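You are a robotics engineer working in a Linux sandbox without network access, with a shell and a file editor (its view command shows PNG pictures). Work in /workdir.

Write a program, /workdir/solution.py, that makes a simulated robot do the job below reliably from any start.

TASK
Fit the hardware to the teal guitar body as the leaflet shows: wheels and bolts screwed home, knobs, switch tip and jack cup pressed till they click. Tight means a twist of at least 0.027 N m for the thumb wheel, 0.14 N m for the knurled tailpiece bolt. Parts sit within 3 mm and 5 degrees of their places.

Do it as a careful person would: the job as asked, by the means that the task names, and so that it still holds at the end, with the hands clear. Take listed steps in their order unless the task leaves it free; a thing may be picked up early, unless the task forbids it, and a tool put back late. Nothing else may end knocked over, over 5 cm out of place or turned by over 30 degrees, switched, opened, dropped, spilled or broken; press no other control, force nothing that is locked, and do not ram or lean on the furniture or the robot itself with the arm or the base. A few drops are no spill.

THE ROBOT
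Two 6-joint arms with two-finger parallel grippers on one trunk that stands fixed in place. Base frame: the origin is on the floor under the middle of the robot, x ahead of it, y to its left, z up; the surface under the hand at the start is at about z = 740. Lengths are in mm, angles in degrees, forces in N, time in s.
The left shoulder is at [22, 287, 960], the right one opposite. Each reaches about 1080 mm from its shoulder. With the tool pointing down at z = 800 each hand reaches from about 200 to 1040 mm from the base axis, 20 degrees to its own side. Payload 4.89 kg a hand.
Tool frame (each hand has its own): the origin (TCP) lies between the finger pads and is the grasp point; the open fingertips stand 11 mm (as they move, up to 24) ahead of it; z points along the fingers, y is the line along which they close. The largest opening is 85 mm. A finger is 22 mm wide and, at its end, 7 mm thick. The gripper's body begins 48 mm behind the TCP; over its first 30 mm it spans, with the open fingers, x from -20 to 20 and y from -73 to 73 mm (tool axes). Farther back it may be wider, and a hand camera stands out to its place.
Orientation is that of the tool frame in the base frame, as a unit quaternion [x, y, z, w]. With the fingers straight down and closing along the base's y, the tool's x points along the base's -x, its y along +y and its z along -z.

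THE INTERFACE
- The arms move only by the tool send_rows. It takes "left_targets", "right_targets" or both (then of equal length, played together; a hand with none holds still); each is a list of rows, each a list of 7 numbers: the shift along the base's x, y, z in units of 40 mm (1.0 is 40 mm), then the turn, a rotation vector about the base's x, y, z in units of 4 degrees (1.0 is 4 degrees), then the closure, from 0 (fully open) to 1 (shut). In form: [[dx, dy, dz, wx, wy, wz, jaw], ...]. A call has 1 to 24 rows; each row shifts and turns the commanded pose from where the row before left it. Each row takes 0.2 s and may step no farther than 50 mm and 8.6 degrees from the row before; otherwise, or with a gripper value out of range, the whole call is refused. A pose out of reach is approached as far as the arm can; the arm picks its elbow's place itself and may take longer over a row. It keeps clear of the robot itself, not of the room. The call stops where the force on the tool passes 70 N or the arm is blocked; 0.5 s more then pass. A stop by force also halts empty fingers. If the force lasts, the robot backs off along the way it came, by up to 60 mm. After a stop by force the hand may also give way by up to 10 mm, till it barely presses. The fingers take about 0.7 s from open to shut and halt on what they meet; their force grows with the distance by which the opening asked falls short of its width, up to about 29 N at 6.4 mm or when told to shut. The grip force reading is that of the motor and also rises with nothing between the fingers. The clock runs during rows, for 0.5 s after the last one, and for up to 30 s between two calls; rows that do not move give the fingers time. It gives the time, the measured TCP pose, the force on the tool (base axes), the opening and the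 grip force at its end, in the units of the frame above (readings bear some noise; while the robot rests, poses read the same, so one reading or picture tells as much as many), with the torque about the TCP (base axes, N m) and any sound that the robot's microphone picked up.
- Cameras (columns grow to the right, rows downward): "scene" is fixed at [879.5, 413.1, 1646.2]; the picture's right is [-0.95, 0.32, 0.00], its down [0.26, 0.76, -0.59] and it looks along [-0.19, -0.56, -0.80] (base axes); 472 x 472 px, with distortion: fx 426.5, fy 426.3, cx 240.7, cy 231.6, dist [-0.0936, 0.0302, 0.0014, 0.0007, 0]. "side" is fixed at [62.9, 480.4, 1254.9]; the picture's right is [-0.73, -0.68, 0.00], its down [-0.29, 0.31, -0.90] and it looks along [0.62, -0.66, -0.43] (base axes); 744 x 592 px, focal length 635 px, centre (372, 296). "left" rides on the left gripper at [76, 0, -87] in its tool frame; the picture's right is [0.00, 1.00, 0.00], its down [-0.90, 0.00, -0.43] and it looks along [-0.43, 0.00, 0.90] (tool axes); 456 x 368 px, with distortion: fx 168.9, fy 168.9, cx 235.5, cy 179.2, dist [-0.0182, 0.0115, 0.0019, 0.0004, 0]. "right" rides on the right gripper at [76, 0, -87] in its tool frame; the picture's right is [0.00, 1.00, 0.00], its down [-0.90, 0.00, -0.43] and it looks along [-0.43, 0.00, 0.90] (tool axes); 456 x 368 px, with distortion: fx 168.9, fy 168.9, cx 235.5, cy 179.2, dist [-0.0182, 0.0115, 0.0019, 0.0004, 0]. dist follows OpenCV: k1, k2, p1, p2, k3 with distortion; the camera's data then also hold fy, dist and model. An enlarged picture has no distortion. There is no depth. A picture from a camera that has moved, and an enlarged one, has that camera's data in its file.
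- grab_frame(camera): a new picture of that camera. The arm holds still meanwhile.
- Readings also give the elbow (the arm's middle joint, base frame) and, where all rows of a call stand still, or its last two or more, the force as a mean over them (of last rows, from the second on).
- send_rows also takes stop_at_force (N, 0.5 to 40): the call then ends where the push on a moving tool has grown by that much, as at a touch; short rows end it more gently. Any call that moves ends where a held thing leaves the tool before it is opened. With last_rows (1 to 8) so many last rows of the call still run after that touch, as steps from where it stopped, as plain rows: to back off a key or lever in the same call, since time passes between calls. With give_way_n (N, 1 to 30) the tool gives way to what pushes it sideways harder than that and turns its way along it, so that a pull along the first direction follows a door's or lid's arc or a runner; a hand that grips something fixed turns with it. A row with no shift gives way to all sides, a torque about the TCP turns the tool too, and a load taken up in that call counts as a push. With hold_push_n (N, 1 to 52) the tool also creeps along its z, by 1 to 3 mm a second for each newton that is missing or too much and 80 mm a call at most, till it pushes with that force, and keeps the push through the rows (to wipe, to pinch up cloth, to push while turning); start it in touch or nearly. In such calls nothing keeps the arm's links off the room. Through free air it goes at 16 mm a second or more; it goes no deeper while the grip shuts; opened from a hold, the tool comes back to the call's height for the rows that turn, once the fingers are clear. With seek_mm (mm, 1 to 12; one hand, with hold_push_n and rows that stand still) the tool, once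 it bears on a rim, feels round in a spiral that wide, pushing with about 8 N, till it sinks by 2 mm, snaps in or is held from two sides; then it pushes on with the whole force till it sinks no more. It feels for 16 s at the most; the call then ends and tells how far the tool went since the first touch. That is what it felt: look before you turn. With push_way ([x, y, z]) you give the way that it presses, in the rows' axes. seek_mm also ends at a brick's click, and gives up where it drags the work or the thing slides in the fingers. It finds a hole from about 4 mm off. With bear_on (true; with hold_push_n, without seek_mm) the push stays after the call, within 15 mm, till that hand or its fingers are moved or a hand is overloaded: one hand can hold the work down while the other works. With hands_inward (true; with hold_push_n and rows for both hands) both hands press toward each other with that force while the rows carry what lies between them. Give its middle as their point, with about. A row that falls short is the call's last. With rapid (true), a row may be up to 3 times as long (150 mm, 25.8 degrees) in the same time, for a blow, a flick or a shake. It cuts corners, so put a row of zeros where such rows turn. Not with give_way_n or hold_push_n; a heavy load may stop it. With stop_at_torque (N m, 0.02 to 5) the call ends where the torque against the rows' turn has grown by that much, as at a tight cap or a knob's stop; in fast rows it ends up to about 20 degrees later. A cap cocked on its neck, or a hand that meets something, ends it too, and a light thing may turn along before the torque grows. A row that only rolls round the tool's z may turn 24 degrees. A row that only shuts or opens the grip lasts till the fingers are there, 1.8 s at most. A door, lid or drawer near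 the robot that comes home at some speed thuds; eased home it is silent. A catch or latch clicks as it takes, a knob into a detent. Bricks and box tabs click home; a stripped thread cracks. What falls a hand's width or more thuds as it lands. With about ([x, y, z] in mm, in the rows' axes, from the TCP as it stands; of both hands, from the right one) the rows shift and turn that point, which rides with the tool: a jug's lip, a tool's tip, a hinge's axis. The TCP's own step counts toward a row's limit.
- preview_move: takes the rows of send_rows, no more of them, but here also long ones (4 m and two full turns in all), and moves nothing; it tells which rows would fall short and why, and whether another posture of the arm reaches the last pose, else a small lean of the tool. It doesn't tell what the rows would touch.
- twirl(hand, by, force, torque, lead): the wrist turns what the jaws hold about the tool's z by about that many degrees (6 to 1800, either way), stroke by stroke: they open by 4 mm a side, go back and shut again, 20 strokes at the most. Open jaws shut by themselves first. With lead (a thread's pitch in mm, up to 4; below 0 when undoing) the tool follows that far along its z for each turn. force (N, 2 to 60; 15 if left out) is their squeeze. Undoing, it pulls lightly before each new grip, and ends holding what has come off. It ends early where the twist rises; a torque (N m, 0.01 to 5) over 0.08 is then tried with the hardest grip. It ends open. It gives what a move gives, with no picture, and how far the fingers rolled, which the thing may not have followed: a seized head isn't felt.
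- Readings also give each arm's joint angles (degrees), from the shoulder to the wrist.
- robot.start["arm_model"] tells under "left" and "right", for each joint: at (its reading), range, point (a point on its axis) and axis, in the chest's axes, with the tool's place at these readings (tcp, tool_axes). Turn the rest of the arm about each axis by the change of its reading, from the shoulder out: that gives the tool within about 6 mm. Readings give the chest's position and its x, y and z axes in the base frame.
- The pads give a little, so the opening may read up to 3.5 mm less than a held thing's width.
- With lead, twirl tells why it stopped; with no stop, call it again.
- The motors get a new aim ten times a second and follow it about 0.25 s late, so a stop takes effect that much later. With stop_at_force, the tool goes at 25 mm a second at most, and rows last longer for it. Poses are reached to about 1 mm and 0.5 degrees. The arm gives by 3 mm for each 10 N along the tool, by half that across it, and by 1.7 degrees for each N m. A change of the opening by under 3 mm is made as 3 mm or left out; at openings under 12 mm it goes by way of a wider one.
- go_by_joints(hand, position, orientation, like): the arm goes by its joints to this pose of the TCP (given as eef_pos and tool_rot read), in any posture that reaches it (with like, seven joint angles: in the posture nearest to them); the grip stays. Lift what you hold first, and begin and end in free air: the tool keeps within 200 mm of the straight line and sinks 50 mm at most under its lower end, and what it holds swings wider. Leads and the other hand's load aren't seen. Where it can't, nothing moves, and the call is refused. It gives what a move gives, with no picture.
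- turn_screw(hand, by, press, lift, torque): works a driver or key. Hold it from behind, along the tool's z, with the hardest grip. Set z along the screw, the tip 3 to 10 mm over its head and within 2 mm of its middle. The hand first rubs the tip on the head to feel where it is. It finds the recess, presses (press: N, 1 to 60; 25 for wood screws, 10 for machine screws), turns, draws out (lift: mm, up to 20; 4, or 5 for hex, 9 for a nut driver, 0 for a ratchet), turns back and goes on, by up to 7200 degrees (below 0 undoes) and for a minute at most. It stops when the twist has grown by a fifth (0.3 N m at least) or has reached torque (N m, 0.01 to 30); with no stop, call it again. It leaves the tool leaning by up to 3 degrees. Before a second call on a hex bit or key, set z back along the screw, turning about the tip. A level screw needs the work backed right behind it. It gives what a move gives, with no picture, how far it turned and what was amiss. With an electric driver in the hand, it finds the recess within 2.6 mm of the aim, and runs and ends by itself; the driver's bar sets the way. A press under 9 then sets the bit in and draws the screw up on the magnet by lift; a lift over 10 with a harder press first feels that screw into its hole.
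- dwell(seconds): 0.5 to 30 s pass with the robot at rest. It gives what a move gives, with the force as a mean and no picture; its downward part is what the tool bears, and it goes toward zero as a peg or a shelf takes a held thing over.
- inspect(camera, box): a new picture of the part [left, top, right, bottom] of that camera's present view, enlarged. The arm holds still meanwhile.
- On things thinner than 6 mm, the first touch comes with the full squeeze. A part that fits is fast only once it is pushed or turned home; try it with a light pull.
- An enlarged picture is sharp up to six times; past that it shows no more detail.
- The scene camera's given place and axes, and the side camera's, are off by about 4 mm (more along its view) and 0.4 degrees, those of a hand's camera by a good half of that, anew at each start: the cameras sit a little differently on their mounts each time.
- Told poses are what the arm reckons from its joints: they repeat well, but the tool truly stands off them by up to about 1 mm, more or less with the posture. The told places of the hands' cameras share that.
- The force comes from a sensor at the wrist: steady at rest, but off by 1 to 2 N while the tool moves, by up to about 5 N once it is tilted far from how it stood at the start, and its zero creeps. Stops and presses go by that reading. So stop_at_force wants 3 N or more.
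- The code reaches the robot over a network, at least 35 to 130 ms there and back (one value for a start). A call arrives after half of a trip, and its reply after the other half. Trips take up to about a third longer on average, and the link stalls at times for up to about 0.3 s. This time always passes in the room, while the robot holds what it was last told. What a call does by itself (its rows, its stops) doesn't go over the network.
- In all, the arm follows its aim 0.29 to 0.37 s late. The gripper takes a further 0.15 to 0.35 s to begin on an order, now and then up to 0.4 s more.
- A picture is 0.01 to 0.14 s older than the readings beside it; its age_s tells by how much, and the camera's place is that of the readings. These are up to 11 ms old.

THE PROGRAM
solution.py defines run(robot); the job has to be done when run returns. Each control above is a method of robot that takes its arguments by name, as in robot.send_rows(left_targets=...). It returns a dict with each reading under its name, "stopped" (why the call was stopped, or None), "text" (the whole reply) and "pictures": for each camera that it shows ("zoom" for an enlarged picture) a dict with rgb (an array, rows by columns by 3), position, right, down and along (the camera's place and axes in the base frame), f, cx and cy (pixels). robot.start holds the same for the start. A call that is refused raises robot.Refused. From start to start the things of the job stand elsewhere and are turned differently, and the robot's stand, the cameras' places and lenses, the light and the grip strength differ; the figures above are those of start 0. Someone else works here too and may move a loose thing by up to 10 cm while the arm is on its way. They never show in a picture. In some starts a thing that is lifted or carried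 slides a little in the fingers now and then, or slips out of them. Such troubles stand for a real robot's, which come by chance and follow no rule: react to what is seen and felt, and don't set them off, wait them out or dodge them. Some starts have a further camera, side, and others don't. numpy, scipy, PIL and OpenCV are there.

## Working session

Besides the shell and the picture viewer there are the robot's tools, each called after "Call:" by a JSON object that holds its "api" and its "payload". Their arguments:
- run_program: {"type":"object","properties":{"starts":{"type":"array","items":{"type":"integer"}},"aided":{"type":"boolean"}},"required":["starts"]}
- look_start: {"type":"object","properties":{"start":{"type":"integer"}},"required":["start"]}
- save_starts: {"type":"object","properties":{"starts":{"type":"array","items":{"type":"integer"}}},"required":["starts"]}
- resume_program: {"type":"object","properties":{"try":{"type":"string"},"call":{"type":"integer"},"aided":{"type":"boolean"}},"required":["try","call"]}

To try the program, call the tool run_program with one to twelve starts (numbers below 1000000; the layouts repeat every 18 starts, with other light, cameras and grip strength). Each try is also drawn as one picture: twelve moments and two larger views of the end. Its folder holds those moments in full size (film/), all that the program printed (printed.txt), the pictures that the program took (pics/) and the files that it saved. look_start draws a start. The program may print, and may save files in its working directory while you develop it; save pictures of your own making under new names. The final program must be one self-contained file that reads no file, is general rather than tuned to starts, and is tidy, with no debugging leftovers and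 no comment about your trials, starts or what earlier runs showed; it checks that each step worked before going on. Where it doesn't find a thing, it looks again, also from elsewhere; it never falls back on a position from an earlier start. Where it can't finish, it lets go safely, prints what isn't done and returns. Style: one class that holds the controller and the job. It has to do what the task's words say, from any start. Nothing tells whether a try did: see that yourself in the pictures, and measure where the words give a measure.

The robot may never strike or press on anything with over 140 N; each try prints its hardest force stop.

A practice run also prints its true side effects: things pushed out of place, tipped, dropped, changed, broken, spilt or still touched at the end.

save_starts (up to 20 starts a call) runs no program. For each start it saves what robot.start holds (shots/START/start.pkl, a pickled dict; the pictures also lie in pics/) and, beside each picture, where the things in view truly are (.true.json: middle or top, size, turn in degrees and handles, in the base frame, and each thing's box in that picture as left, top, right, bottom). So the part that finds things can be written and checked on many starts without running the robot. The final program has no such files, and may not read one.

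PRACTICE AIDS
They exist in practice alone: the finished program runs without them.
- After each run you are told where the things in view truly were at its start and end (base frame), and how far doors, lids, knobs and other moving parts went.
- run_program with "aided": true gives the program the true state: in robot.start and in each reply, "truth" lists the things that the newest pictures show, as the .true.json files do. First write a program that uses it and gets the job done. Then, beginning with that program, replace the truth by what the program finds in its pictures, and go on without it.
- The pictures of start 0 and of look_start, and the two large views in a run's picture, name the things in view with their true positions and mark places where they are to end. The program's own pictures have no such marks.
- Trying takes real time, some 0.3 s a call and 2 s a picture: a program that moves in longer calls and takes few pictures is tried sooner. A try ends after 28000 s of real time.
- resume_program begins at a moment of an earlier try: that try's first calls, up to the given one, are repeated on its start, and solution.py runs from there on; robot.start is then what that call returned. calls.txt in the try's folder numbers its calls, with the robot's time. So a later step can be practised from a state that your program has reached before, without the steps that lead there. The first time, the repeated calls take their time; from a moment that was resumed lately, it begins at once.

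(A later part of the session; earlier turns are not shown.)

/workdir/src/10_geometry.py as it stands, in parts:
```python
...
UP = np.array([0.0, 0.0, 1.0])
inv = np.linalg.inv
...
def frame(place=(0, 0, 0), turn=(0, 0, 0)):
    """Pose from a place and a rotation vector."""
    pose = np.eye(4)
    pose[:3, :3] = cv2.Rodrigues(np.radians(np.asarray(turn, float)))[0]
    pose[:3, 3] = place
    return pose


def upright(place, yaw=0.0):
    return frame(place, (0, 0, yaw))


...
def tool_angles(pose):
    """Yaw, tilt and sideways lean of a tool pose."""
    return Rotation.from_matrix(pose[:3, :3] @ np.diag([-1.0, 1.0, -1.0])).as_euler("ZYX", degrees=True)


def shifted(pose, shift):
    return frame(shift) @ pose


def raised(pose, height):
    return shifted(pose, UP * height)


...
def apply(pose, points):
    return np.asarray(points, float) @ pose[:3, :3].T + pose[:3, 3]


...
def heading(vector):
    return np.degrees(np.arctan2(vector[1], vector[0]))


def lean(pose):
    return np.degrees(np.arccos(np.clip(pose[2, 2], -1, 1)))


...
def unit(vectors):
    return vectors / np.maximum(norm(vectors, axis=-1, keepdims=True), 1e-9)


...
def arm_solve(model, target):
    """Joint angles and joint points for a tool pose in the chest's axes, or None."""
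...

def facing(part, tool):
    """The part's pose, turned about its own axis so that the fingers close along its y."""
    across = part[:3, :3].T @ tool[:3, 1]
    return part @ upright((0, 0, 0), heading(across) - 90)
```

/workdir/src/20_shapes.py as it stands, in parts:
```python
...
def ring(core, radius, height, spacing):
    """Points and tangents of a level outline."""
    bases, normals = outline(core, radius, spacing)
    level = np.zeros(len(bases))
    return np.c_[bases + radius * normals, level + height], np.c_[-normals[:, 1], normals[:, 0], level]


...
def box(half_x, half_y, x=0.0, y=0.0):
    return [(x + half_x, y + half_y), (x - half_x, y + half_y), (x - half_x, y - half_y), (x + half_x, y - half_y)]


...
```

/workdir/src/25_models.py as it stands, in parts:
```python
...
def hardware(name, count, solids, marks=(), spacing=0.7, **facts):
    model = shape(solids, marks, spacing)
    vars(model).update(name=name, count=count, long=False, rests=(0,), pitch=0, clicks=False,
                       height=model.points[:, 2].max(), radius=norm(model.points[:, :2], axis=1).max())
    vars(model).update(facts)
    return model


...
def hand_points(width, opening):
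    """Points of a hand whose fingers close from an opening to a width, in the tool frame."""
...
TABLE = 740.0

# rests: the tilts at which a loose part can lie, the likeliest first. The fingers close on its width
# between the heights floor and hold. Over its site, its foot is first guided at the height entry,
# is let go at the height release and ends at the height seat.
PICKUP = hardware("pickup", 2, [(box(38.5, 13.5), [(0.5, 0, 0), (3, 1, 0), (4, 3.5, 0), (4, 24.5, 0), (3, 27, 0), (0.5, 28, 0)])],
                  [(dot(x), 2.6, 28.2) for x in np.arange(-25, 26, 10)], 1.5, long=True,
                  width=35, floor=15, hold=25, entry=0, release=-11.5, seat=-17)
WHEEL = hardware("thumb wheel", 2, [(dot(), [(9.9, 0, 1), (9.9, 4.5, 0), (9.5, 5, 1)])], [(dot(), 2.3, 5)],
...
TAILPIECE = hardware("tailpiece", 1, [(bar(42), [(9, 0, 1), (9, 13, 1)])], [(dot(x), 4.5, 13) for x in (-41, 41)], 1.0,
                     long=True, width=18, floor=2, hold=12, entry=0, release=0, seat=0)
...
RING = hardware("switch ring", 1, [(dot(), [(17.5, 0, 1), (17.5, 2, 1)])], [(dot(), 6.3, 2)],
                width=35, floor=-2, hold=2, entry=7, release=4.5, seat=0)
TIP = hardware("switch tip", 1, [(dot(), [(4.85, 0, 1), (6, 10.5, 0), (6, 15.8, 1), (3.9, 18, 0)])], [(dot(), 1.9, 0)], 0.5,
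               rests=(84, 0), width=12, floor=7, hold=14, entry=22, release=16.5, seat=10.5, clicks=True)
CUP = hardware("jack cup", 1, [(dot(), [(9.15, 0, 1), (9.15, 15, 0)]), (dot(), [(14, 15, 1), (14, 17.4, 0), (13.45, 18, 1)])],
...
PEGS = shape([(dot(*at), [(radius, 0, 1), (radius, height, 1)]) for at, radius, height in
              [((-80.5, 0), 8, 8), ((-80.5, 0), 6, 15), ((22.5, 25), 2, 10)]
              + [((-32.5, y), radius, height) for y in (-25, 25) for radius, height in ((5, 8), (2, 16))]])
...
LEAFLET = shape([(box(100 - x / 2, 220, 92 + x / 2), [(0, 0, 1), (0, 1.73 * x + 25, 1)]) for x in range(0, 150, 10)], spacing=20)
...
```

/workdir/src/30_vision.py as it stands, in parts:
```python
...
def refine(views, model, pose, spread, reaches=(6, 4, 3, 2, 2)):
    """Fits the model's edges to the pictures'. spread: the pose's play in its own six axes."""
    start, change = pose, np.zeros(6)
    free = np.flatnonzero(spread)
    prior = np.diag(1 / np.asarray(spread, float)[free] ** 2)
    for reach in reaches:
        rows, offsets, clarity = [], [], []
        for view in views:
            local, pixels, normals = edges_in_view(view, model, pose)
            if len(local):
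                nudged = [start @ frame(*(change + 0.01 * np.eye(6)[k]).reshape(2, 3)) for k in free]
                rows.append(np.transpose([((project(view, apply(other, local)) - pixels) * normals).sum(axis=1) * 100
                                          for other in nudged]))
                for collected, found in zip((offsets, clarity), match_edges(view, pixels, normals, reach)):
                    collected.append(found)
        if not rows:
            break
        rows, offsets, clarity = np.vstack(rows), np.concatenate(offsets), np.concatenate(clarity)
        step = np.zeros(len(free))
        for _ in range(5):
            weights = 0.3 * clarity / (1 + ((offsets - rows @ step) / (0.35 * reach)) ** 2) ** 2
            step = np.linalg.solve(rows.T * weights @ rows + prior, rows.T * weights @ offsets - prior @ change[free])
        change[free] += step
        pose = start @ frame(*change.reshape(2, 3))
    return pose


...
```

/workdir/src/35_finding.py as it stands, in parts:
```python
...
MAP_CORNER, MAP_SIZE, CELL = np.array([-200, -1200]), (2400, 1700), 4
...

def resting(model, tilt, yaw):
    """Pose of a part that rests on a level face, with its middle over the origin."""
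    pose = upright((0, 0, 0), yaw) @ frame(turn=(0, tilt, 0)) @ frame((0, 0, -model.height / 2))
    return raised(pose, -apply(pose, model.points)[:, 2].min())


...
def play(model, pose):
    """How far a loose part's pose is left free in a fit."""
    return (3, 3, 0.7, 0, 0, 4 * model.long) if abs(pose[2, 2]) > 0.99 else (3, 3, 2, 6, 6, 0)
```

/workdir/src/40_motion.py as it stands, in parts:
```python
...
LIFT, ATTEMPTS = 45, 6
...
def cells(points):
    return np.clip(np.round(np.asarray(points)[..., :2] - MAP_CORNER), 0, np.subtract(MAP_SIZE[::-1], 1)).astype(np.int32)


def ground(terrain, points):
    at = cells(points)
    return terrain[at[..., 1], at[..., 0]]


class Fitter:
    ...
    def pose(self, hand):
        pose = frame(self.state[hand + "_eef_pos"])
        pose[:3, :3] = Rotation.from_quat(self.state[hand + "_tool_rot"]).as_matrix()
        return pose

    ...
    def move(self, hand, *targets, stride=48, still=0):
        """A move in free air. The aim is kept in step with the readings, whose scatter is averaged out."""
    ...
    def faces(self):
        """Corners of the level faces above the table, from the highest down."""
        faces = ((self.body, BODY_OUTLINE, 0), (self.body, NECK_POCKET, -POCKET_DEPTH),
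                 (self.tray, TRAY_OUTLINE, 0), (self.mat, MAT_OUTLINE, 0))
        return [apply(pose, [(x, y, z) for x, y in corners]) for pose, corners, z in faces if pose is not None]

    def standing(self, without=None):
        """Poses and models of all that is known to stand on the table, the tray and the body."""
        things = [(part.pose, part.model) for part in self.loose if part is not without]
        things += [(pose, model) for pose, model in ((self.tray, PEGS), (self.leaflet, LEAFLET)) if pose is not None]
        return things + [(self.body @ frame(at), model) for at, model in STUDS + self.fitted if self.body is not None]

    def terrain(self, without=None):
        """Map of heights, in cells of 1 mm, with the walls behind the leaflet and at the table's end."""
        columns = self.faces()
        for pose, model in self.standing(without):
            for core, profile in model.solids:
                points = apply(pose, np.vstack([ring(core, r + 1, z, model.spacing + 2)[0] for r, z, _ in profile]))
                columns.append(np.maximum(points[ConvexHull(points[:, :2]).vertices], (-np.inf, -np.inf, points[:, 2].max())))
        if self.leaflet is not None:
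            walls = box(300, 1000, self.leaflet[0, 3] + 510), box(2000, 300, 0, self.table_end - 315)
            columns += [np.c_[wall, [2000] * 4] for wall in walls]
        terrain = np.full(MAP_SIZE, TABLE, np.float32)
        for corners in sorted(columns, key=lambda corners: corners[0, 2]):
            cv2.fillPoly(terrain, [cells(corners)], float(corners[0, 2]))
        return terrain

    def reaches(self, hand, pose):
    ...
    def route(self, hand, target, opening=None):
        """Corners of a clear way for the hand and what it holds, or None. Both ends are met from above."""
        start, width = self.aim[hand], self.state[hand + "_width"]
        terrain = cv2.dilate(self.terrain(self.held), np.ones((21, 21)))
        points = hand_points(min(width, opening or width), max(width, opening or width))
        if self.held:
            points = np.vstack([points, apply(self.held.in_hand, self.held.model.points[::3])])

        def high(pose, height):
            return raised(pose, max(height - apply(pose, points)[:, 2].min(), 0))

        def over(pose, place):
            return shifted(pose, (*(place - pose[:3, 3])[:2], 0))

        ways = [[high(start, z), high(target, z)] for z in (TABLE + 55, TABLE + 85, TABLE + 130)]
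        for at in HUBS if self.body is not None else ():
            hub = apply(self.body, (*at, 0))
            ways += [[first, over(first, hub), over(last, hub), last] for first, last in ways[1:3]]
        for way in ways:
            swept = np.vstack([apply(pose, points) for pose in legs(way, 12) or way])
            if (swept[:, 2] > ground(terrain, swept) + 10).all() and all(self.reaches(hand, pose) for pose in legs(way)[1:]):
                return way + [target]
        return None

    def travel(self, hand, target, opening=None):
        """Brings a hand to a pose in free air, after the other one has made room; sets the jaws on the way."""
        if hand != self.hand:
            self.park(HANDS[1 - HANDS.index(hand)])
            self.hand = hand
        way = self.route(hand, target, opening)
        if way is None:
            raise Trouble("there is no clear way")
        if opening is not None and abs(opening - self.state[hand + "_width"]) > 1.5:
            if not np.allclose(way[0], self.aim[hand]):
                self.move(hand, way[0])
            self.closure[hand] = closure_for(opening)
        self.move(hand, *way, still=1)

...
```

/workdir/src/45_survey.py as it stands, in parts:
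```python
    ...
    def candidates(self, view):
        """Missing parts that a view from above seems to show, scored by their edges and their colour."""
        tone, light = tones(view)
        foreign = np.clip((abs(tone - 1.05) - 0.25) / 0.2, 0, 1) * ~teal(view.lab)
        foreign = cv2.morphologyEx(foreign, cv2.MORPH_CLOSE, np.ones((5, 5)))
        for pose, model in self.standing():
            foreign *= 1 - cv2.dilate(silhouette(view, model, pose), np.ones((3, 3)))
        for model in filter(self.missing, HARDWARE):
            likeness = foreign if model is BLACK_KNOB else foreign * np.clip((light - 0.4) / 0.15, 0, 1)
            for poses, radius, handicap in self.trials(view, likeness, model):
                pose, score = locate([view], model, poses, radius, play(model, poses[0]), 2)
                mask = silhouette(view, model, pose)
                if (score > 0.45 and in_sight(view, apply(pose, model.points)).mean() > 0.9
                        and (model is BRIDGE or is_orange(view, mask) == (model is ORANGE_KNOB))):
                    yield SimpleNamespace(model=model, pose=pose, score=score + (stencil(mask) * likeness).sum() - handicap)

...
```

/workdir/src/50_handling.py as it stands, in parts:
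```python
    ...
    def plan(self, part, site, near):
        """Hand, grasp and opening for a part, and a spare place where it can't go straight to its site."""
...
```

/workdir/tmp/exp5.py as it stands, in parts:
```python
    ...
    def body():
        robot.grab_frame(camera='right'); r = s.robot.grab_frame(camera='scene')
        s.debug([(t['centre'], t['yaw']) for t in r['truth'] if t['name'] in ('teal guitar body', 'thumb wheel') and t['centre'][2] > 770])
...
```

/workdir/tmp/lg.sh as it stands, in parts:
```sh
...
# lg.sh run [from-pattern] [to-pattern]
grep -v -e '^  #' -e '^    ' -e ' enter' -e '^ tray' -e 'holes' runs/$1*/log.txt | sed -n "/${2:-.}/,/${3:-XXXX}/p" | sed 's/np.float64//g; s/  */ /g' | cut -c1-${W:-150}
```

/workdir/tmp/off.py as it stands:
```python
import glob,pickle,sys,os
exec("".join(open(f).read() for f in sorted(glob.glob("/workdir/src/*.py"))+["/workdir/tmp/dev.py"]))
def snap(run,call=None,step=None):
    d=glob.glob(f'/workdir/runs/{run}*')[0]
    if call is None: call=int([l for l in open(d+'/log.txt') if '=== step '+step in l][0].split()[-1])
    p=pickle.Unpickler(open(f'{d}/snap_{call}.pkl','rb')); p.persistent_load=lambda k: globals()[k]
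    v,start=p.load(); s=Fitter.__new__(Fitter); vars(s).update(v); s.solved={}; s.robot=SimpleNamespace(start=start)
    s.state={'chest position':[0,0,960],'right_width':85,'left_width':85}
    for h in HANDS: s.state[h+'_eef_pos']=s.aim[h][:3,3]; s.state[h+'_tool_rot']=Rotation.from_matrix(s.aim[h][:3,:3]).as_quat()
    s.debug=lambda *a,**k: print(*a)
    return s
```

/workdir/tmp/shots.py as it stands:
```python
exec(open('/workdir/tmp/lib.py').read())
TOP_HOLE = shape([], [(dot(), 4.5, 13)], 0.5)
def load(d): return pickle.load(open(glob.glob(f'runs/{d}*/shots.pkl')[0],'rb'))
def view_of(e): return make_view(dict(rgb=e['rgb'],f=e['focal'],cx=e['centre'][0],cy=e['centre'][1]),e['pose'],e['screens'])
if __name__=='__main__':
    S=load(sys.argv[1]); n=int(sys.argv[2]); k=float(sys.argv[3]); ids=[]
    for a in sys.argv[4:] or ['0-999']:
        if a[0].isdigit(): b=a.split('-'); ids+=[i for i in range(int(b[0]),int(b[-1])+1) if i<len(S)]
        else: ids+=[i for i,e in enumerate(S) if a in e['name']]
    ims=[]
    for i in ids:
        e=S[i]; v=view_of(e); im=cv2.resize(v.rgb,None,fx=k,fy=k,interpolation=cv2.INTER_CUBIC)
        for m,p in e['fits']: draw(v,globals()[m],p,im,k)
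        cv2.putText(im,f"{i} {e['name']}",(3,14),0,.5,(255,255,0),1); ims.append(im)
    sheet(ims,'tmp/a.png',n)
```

View /workdir/tmp/a.png

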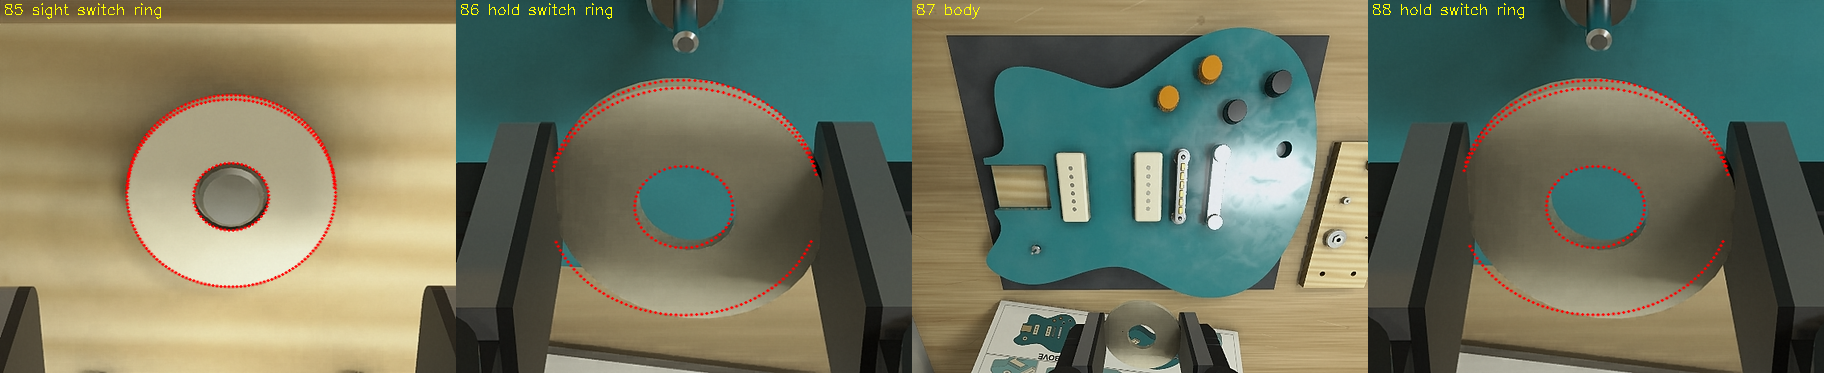

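```bash
cd /workdir; cat > tmp/t2.py <<'EOF'
exec(open('/workdir/tmp/off.py').read())
for r,call,m in ((59,333,TAILPIECE),(61,280,TAILPIECE),(58,66,PICKUP)):
    s=snap(f'019_start{r}',call)
    print(r,'body',s.body[:3,3],'end',s.table_end,'leaf',s.leaflet[:2,3])
    for part in [p for p in s.loose if p.model is m]:
        print(' part',part.pose[:3,3],heading(part.pose[:3,0]))
        pl=s.plan(part,s.body,False); print(pl.hand,tool_angles(pl.tool),pl.tool[:3,3],pl.opening, 'from',s.aim[pl.hand][:3,3])
        print(s.route(pl.hand,raised(pl.tool,LIFT),pl.opening) is not None)
        for z in (0,45,70,100,130):
            a,p=arm_solve(s.robot.start['arm_model'][pl.hand],shifted(raised(pl.tool,z),(0,0,-960))); print(z,a,p[3:,1].min()-s.table_end)
        ter=cv2.dilate(s.terrain(),np.ones((21,21))); pts=apply(raised(pl.tool,LIFT),hand_points(pl.opening,85)); print((pts[:,2]-ground(ter,pts)).min(), pts[:,1].min()-s.table_end)
EOF
python tmp/t2.py; grep -h "plan " runs/019_start5[89]/log.txt | head -20
```

```text
59 body [ 609.24 -125.21  785.  ] end -626.0 leaf [ 840. -180.]
 part [ 479.09 -595.29  739.94] 37.02063992801027
right [52.02 40.    0.  ] [ 484.35 -588.55  767.14] 38.529853480866194 from [ 609.54 -171.1   852.5 ]
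False
0 [-19.91  31.42   0.   120.21 137.03 127.67 -66.93] 73.73945489238463
45 [-19.91  25.47   0.   119.49 130.36 127.67 -66.93] 73.73833122908741
70 [-19.91  22.39   0.   118.75 126.54 127.67 -66.93] 73.73807217287253
100 [-19.91  18.93   0.   117.55 121.88 127.67 -66.93] 73.73794102463341
130 [-19.91  15.78   0.   116.01 117.2  127.67 -66.93] 73.73788687115496
-1202.9795040142722 -10.826320395802327
61 body [ 710.7  -223.75  785.  ] end -726.0 leaf [ 952. -224.]
 part [ 597.6  -699.54  739.81] 26.761140338351478
right [-123.24  -30.      0.  ] [ 602.03 -692.78  767.8 ] 47.48631561299829 from [ 710.83 -269.7   852.15]
False
0 [-27.99  39.64   0.   101.34 137.96 119.86  96.06] 69.1315564378283
45 [-27.99  35.02   0.   100.63 132.63 119.86  96.06] 69.13146042326275
70 [-27.99  32.64   0.    99.93 129.54 119.86  96.06] 69.1314265086312
100 [-27.99  29.96   0.    98.8  125.74 119.86  96.06] 69.13139808157939
130 [-27.99  27.52   0.    97.36 121.86 119.86  96.06] 69.13137887183552
-1203.7120328467345 -10.519789182896602
58 body [ 709.6  -174.69  785.  ] end -674.0 leaf [ 916. -256.]
 part [ 928.41 -605.42  739.73] 63.46882961361734
right [78.47 25.    0.  ] [ 929.8  -598.59  779.68] 56.12954854783761 from [ 736.03 -529.42 1058.98]
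True
0 [-13.65  71.63   0.    32.64 105.28 114.98 -92.35] 75.84392477492906
45 [-13.65  69.21   0.    30.86 101.08 114.98 -92.35] 75.83461559360615
70 [-13.65  68.18   0.    29.24  98.43 114.98 -92.35] 75.83706207639216
100 [-13.65  67.31   0.    26.58  94.9  114.98 -92.35] 75.84937989196817
130 [-13.65  66.94   0.    22.94  90.9  114.98 -92.35] 75.88530325015927
-16.016806569222354 2.719362120596543
 part [ 762.21 -627.74  739.77] 83.09551646952262
right [83.1 30.   0. ] [ 763.11 -620.35  779.67] 49.0 from [ 736.03 -529.42 1058.98]
False
0 [ -17.07   48.56    0.     83.4   137.81  119.5  -101.72] 81.5756740023453
45 [ -17.07   44.66    0.     82.75  133.26  119.5  -101.72] 81.57924910561042
70 [ -17.07   42.65    0.     82.09  130.59  119.5  -101.72] 81.58114761301272
100 [ -17.07   40.42    0.     81.    127.27  119.5  -101.72] 81.58326141921111
130 [ -17.07   38.39    0.     79.59  123.83  119.5  -101.72] 81.58517520373437
-1059.7127643499143 -8.578262042635743
 plan right [82.81 20.    0.  ] [ 799.81 -587.46  779.58] 49.0 False
 plan right [83.1 30.   0. ] [ 763.11 -620.35  779.67] 49.0 True
 plan right [83.1 30.   0. ] [ 763.11 -620.35  779.67] 49.0 True
 plan right [83.1 30.   0. ] [ 763.11 -620.35  779.67] 49.0 True
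 plan right [83.1 30.   0. ] [ 763.11 -620.35  779.67] 49.0 True
 plan right [83.1 30.   0. ] [ 763.11 -620.35  779.67] 49.0 True
 plan right [83.1 30.   0. ] [ 763.11 -620.35  779.67] 49.0 True
 plan right [83.1 30.   0. ] [ 763.11 -620.35  779.67] 49.0 True
 plan right [0. 0. 0.] [730.09  19.87 788.32] 34.0 False
 plan right [0. 0. 0.] [729.96  69.93 788.38] 34.0 False
 plan right [-29.67 -20.     0.  ] [ 558.71 -585.68  767.76] 27.0 False
 plan right [-36.41 -35.    -0.  ] [ 672.84 -613.27  767.68] 47.49 True
 plan right [ 0. -0. -0.] [ 754.02 -112.81  810.66] 32.0 False
 plan right [0. 0. 0.] [845.34  20.1  790.4 ] 34.0 False
 plan right [ 0. -5.  0.] [843.47  70.07 791.25] 34.0 False
 plan right [0. 0. 0.] [580.22 121.92 767.4 ] 37.5 False
 plan left [0. 0. 0.] [799.87 135.54 767.44] 37.5 False
 plan left [0. 0. 0.] [570.79  56.97 767.54] 37.5 False
 plan left [0. 0. 0.] [748.15 139.7  767.5 ] 37.5 False
 plan right [30. -0. -0.] [682.11  44.89 784.72] 49.0 False
```

```bash
cd /workdir; ls runs/019_start58 | grep -v snap; cat runs/019_start58/printed.txt | tail -30 | cut -c1-400; grep -h "on site" runs/019*/log.txt | sed 's/^\[[0-9]*\] on site //; s/\[.*\]//' | awk '{s=$NF; $NF=""; $(NF-1)=""; a[$0]=a[$0]" "s} END{for(k in a) print k, a[k]}'; echo; grep -h "sight " runs/019*/log.txt | sed 's/^\[[0-9]*\] sight //; s/np.float64//g; s/\[[^(]*\] [0-9.]* //; s/[()]//g; s/\[/|/; s/\]//' | awk -F'|' '{a[$1]=a[$1]" "$2} END{for(k in a) print k, a[k]}'
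```

```text
calls.txt
film
film.png
log.txt
pics
printed.txt
shots.pkl
solution.py
T pickup it is no longer there
T pickup there is no clear way
T pickup there is no clear way
T pickup there is no clear way
T pickup there is no clear way
T pickup there is no clear way
T pickup there is no clear way
T pickup there is no clear way
T switch tip there is no way to take it
T switch tip there is no way to take it
T switch tip there is no way to take it
T switch tip there is no way to take it
switch ring    0.94 0.93 0.94 0.89 0.89
tailpiece bolt    0.62 0.87 0.63 0.82 0.61 0.85 0.62 0.84 0.03 0.03 0.66 0.89 0.61 0.57 0.04 0.03 0.62 0.84 0.67 0.81 0.62 0.86 0.64 0.8 0.62 0.71 0.6 0.77
bridge    0.85 0.86 0.82 0.86 0.83 0.85 0.83 0.85
jack cup    0.73 0.72 0.69 0.63 0.72 0.7 0.74 0.69 0.73 0.7
switch tip    0.27 0.26 0.24 0.26 0.25 0.26 0.26 0.27 0.27 0.3 0.28 0.3 0.28 0.26 0.27 0.26
pickup    0.46 0.46 0.98 0.98 0.44 0.44 0.44 0.41 0.42 0.42 0.97 0.45 0.97 0.97 0.48 0.97 0.98 0.97 0.96 0.47 0.96 0.96 0.98 0.97
black knob    0.63 0.61 0.58 0.58 0.65 0.65 0.62 0.62 0.68 0.68 0.65 0.65 0.66 0.66 0.6 0.61 0.65 0.66 0.62 0.61 0.62 0.63 0.6 0.61
tailpiece    0.87 0.9 0.03 0.06 0.06 0.87 0.08 0.08 0.08 0.89 0.93 0.88
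thumb wheel    0.68 0.65 0.67 0.66 0.63 0.62 0.65 0.71 0.67 0.62 0.68 0.63 0.01 0.68 0.69 0.69 0.65 0.65 0.63 0.67 0.61 0.69 0.63 0.64 0.68 0.65 0.62 0.67 0.68 0.62 0.75 0.66 0.62
orange knob    0.65 0.65 0.67 0.68 0.64 0.65 0.66 0.66 0.66 0.66 0.7 0.68 0.65 0.65 0.09 0.67 0.66 0.67 0.66 0.69 0.67 0.64 0.63 0.65 0.66

tailpiece   0.79 0.85 0.75 0.85 0.81 0.87 0.91 0.83 0.92 0.72 0.91
switch ring   0.94 0.9 0.94 0.93 0.91 0.91
orange knob   0.69 0.67 0.71 0.68 0.74 0.78 0.74 0.0 0.75 0.72 0.72 0.62 0.4 0.63 0.71
black knob   0.67 0.69 0.7 0.63 0.71 0.72 0.7 0.7 0.7 0.69 0.66 0.67 0.69
tailpiece bolt   0.65 0.66 0.66 0.61 0.63 0.66 0.69 0.64 0.61 0.65 0.64 0.64 0.63 0.62 0.64 0.6 0.61 0.6
pickup   0.96 0.11 0.96 0.99 0.95 0.99 0.15 0.94 0.94 0.95 0.98 0.96 0.96 0.98 0.98 0.98 0.98 0.93 0.92 0.97 0.97 0.99 0.95 0.98 0.98 0.97 0.98 0.94 0.94 0.99
bridge   0.84 0.89 0.87 0.66 0.87 0.87 0.85 0.86 0.89 0.86 0.89 0.86 0.88
switch tip   0.54 0.34 0.33
thumb wheel   0.81 0.83 0.77 0.79 0.8 0.8 0.76 0.72 0.72 0.78 0.79 0.76 0.8 0.83 0.77 0.78 0.75 0.69 0.8
jack cup   0.81 0.77 0.8 0.79 0.82
```

```bash
cd /workdir; cp -r src tmp/src_019; python - <<'EOF'
import re
def sub(f,a,b,n=1):
    s=open('src/'+f).read(); assert s.count(a)>=1,(f,a); open('src/'+f,'w').write(s.replace(a,b) if n==0 else s.replace(a,b,n))

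# geometry
sub('10_geometry.py','''def facing(part, tool):
    """The part's pose, turned about its own axis so that the fingers close along its y."""
    across = part[:3, :3].T @ tool[:3, 1]
    return part @ upright((0, 0, 0), heading(across) - 90)
''','''def middle_of(model, pose):
    return apply(pose, UP * model.height / 2)


def gripped(part, tool):
    """Pose of a part in the tool's frame once the fingers have squared and centred it."""
    pose = inv(tool) @ part.pose
    if not part.model.long:
        pose = pose @ upright((0, 0, 0), heading(pose[1]) - 90)
    across = max((side * pose[:3, k] for k in (1, 2) for side in (-1, 1)), key=lambda axis: axis[1])
    turn = unit(np.cross(across, (0, 1, 0))) * np.degrees(np.arccos(min(across[1], 1)))
    middle = middle_of(part.model, pose)
    return frame(middle * (1, 0, 1), turn) @ shifted(pose, -middle)
''')

# models
sub('25_models.py','long=False, rests=(0,), pitch=0, clicks=False,','long=False, rests=(0,), pitch=0, clicks=False, push=0, clear=0.45,')
sub('25_models.py','''# rests: the tilts at which a loose part can lie, the likeliest first. The fingers close on its width
# between the heights floor and hold. Over its site, its foot is first guided at the height entry,
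# is let go at the height release and ends at the height seat.''','''# rests: the tilts at which a loose part can lie, the likeliest first. The fingers close on its width
# between one of the floors and the height hold. Over its site, its foot is first guided at the height
# entry, is let go at the height release, after a push if it has one, and ends at the height seat.
# clear: how well a picture must bear out its edges.''')
sub('25_models.py','width=35, floor=15, hold=25, entry=0, release=-11.5, seat=-17)','width=35, floors=(4, 15), hold=25, entry=0, release=-11.5, seat=-17, clear=0.7)')
sub('25_models.py','width=35, floor=-2,','width=35, floors=(-2, 0.3),')
sub('25_models.py','entry=22, release=16.5, seat=10.5, clicks=True)','entry=22, release=16.5, seat=10.5, clicks=True, push=20)')
s=open('src/25_models.py').read(); s=re.sub(r'floor=([\d.]+),',r'floors=[\1],',s).replace('floors=(4, 15)','floors=[4, 15]').replace('floors=(-2, 0.3)','floors=[-2, 0.3]'); open('src/25_models.py','w').write(s)

# vision
sub('30_vision.py','''    """Fits the model's edges to the pictures'. spread: the pose's play in its own six axes."""
    start, change = pose, np.zeros(6)
''','''    """Fits the model's edges to the pictures'. spread: the pose's play in level axes through its middle."""
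    axes = upright(apply(pose, model.points.mean(axis=0)), heading(pose[:3, 1]) - 90)
    start, change = inv(axes) @ pose, np.zeros(6)
''')
sub('30_vision.py','nudged = [start @ frame(*(change + 0.01 * np.eye(6)[k]).reshape(2, 3)) for k in free]','nudged = [axes @ frame(*(change + 0.01 * np.eye(6)[k]).reshape(2, 3)) @ start for k in free]')
sub('30_vision.py','pose = start @ frame(*change.reshape(2, 3))','pose = axes @ frame(*change.reshape(2, 3)) @ start')

# finding
sub('35_finding.py','''def resting(model, tilt, yaw):
    """Pose of a part that rests on a level face, with its middle over the origin."""
    pose = upright((0, 0, 0), yaw) @ frame(turn=(0, tilt, 0)) @ frame((0, 0, -model.height / 2))''','''def resting(model, tilt, yaw, roll=0):
    """Pose of a part that touches a level face, with its middle over the origin."""
    pose = upright((0, 0, 0), yaw) @ frame(turn=(0, tilt, 0)) @ frame(turn=(roll, 0, 0)) @ frame(-UP * model.height / 2)''')
sub('35_finding.py','''    return (3, 3, 0.7, 0, 0, 4 * model.long) if abs(pose[2, 2]) > 0.99 else (3, 3, 2, 6, 6, 0)''','''    if min(abs(lean(pose) - tilt) for tilt in model.rests) > 0.01:
        return 3, 3, 2, 6, 6, 6
    return 3, 3, 0.7, 0, 0, 5 * (model.long or 1 < lean(pose) < 179)''')

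# motion
sub('40_motion.py','''    def terrain(self, without=None):
        """Map of heights, in cells of 1 mm, with the walls behind the leaflet and at the table's end."""
        columns = self.faces()
        for pose, model in self.standing(without):
            for core, profile in model.solids:
                points = apply(pose, np.vstack([ring(core, r + 1, z, model.spacing + 2)[0] for r, z, _ in profile]))
                columns.append(np.maximum(points[ConvexHull(points[:, :2]).vertices], (-np.inf, -np.inf, points[:, 2].max())))
        if self.leaflet is not None:
            walls = box(300, 1000, self.leaflet[0, 3] + 510), box(2000, 300, 0, self.table_end - 315)
            columns += [np.c_[wall, [2000] * 4] for wall in walls]
        terrain = np.full(MAP_SIZE, TABLE, np.float32)
        for corners in sorted(columns, key=lambda corners: corners[0, 2]):
            cv2.fillPoly(terrain, [cells(corners)], float(corners[0, 2]))
        return terrain
''','''    def terrain(self, without=None, margin=0):
        """Map of heights in cells of 1 mm: the things, with a margin round them, the leaflet and the walls."""
        terrain = height_map(self.faces() + [top for thing in self.standing(without) for top in tops(*thing)])
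        terrain = cv2.dilate(terrain, np.ones((2 * margin + 1, 2 * margin + 1)))
        if self.leaflet is None:
            return terrain
        walls = box(300, 1000, self.leaflet[0, 3] + 510), box(2000, 300, 0, self.table_end - 315)
        return np.maximum(terrain, height_map(tops(self.leaflet, LEAFLET) + [np.c_[wall, [2000] * 4] for wall in walls]))
''')
sub('40_motion.py','''        things += [(pose, model) for pose, model in ((self.tray, PEGS), (self.leaflet, LEAFLET)) if pose is not None]
''','''        things += [] if self.tray is None else [(self.tray, PEGS)]
''')
sub('40_motion.py','''def ground(terrain, points):''','''def tops(pose, model):
    """For each solid of a thing, the corners of a level face that covers it from above."""
    clouds = [apply(pose, np.vstack([ring(core, r + 1, z, model.spacing + 2)[0] for r, z, _ in profile]))
              for core, profile in model.solids]
    return [np.maximum(points[ConvexHull(points[:, :2]).vertices], (-np.inf, -np.inf, points[:, 2].max())) for points in clouds]


def height_map(faces):
    heights = np.full(MAP_SIZE, TABLE, np.float32)
    for corners in sorted(faces, key=lambda corners: corners[0, 2]):
        cv2.fillPoly(heights, [cells(corners)], float(corners[0, 2]))
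    return heights


def ground(terrain, points):''')
sub('40_motion.py','terrain = cv2.dilate(self.terrain(self.held), np.ones((21, 21)))','terrain = self.terrain(self.held, 10)')
sub('40_motion.py','        self.move(hand, *way, still=1)','        self.move(hand, *way, stride=32 if self.held else 48, still=1)')
sub('45_survey.py','for pose, model in self.standing():\n','for pose, model in self.standing() + [(self.leaflet, LEAFLET)]:\n')
EOF
grep -n "floor" src/25_models.py; python tmp/shots.py 019_start62 4 0.8 "sight orange" ; grep -n "sight orange" runs/019*/log.txt | grep -e "0.4)" 
```

```text
57:# between one of the floors and the height hold. Over its site, its foot is first guided at the height
62:                  width=35, floors=[4, 15], hold=25, entry=0, release=-11.5, seat=-17, clear=0.7)
64:                 width=20, floors=[0.8], hold=4.5, entry=21, release=7, seat=3.4, pitch=0.7, twist=0.027)
67:                  width=13, floors=[1.5], hold=9, entry=21, release=8.5, seat=8.4)
69:                     long=True, width=18, floors=[2], hold=12, entry=0, release=0, seat=0)
72:                rests=(75, 180), width=20, floors=[23.8], hold=30, entry=13, release=-1, seat=-9.7, pitch=1.25, twist=0.14)
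75:             [(dot(), 3.1, 0)], rests=(0, 94, 180), width=23.5, floors=[4], hold=14, entry=14, release=8.5, seat=3.5, clicks=True)
78:                width=35, floors=[-2, 0.3], hold=2, entry=7, release=4.5, seat=0)
80:               rests=(84, 0), width=12, floors=[7], hold=14, entry=22, release=16.5, seat=10.5, clicks=True, push=20)
82:               [(dot(), 3.2, 22)], rests=(72, 180, 0), width=28, floors=[13], hold=17.5, entry=0, release=-10, seat=-15, clicks=True)
runs/019_start65/log.txt:730:[62] sight orange knob [-0.11  0.63  0.08] 0.0 [np.float64(0.4)]
```

```bash
cd /workdir; python tmp/shots.py 019_start65 4 1.0 62 63 67 68
```

```text
(no output)
```

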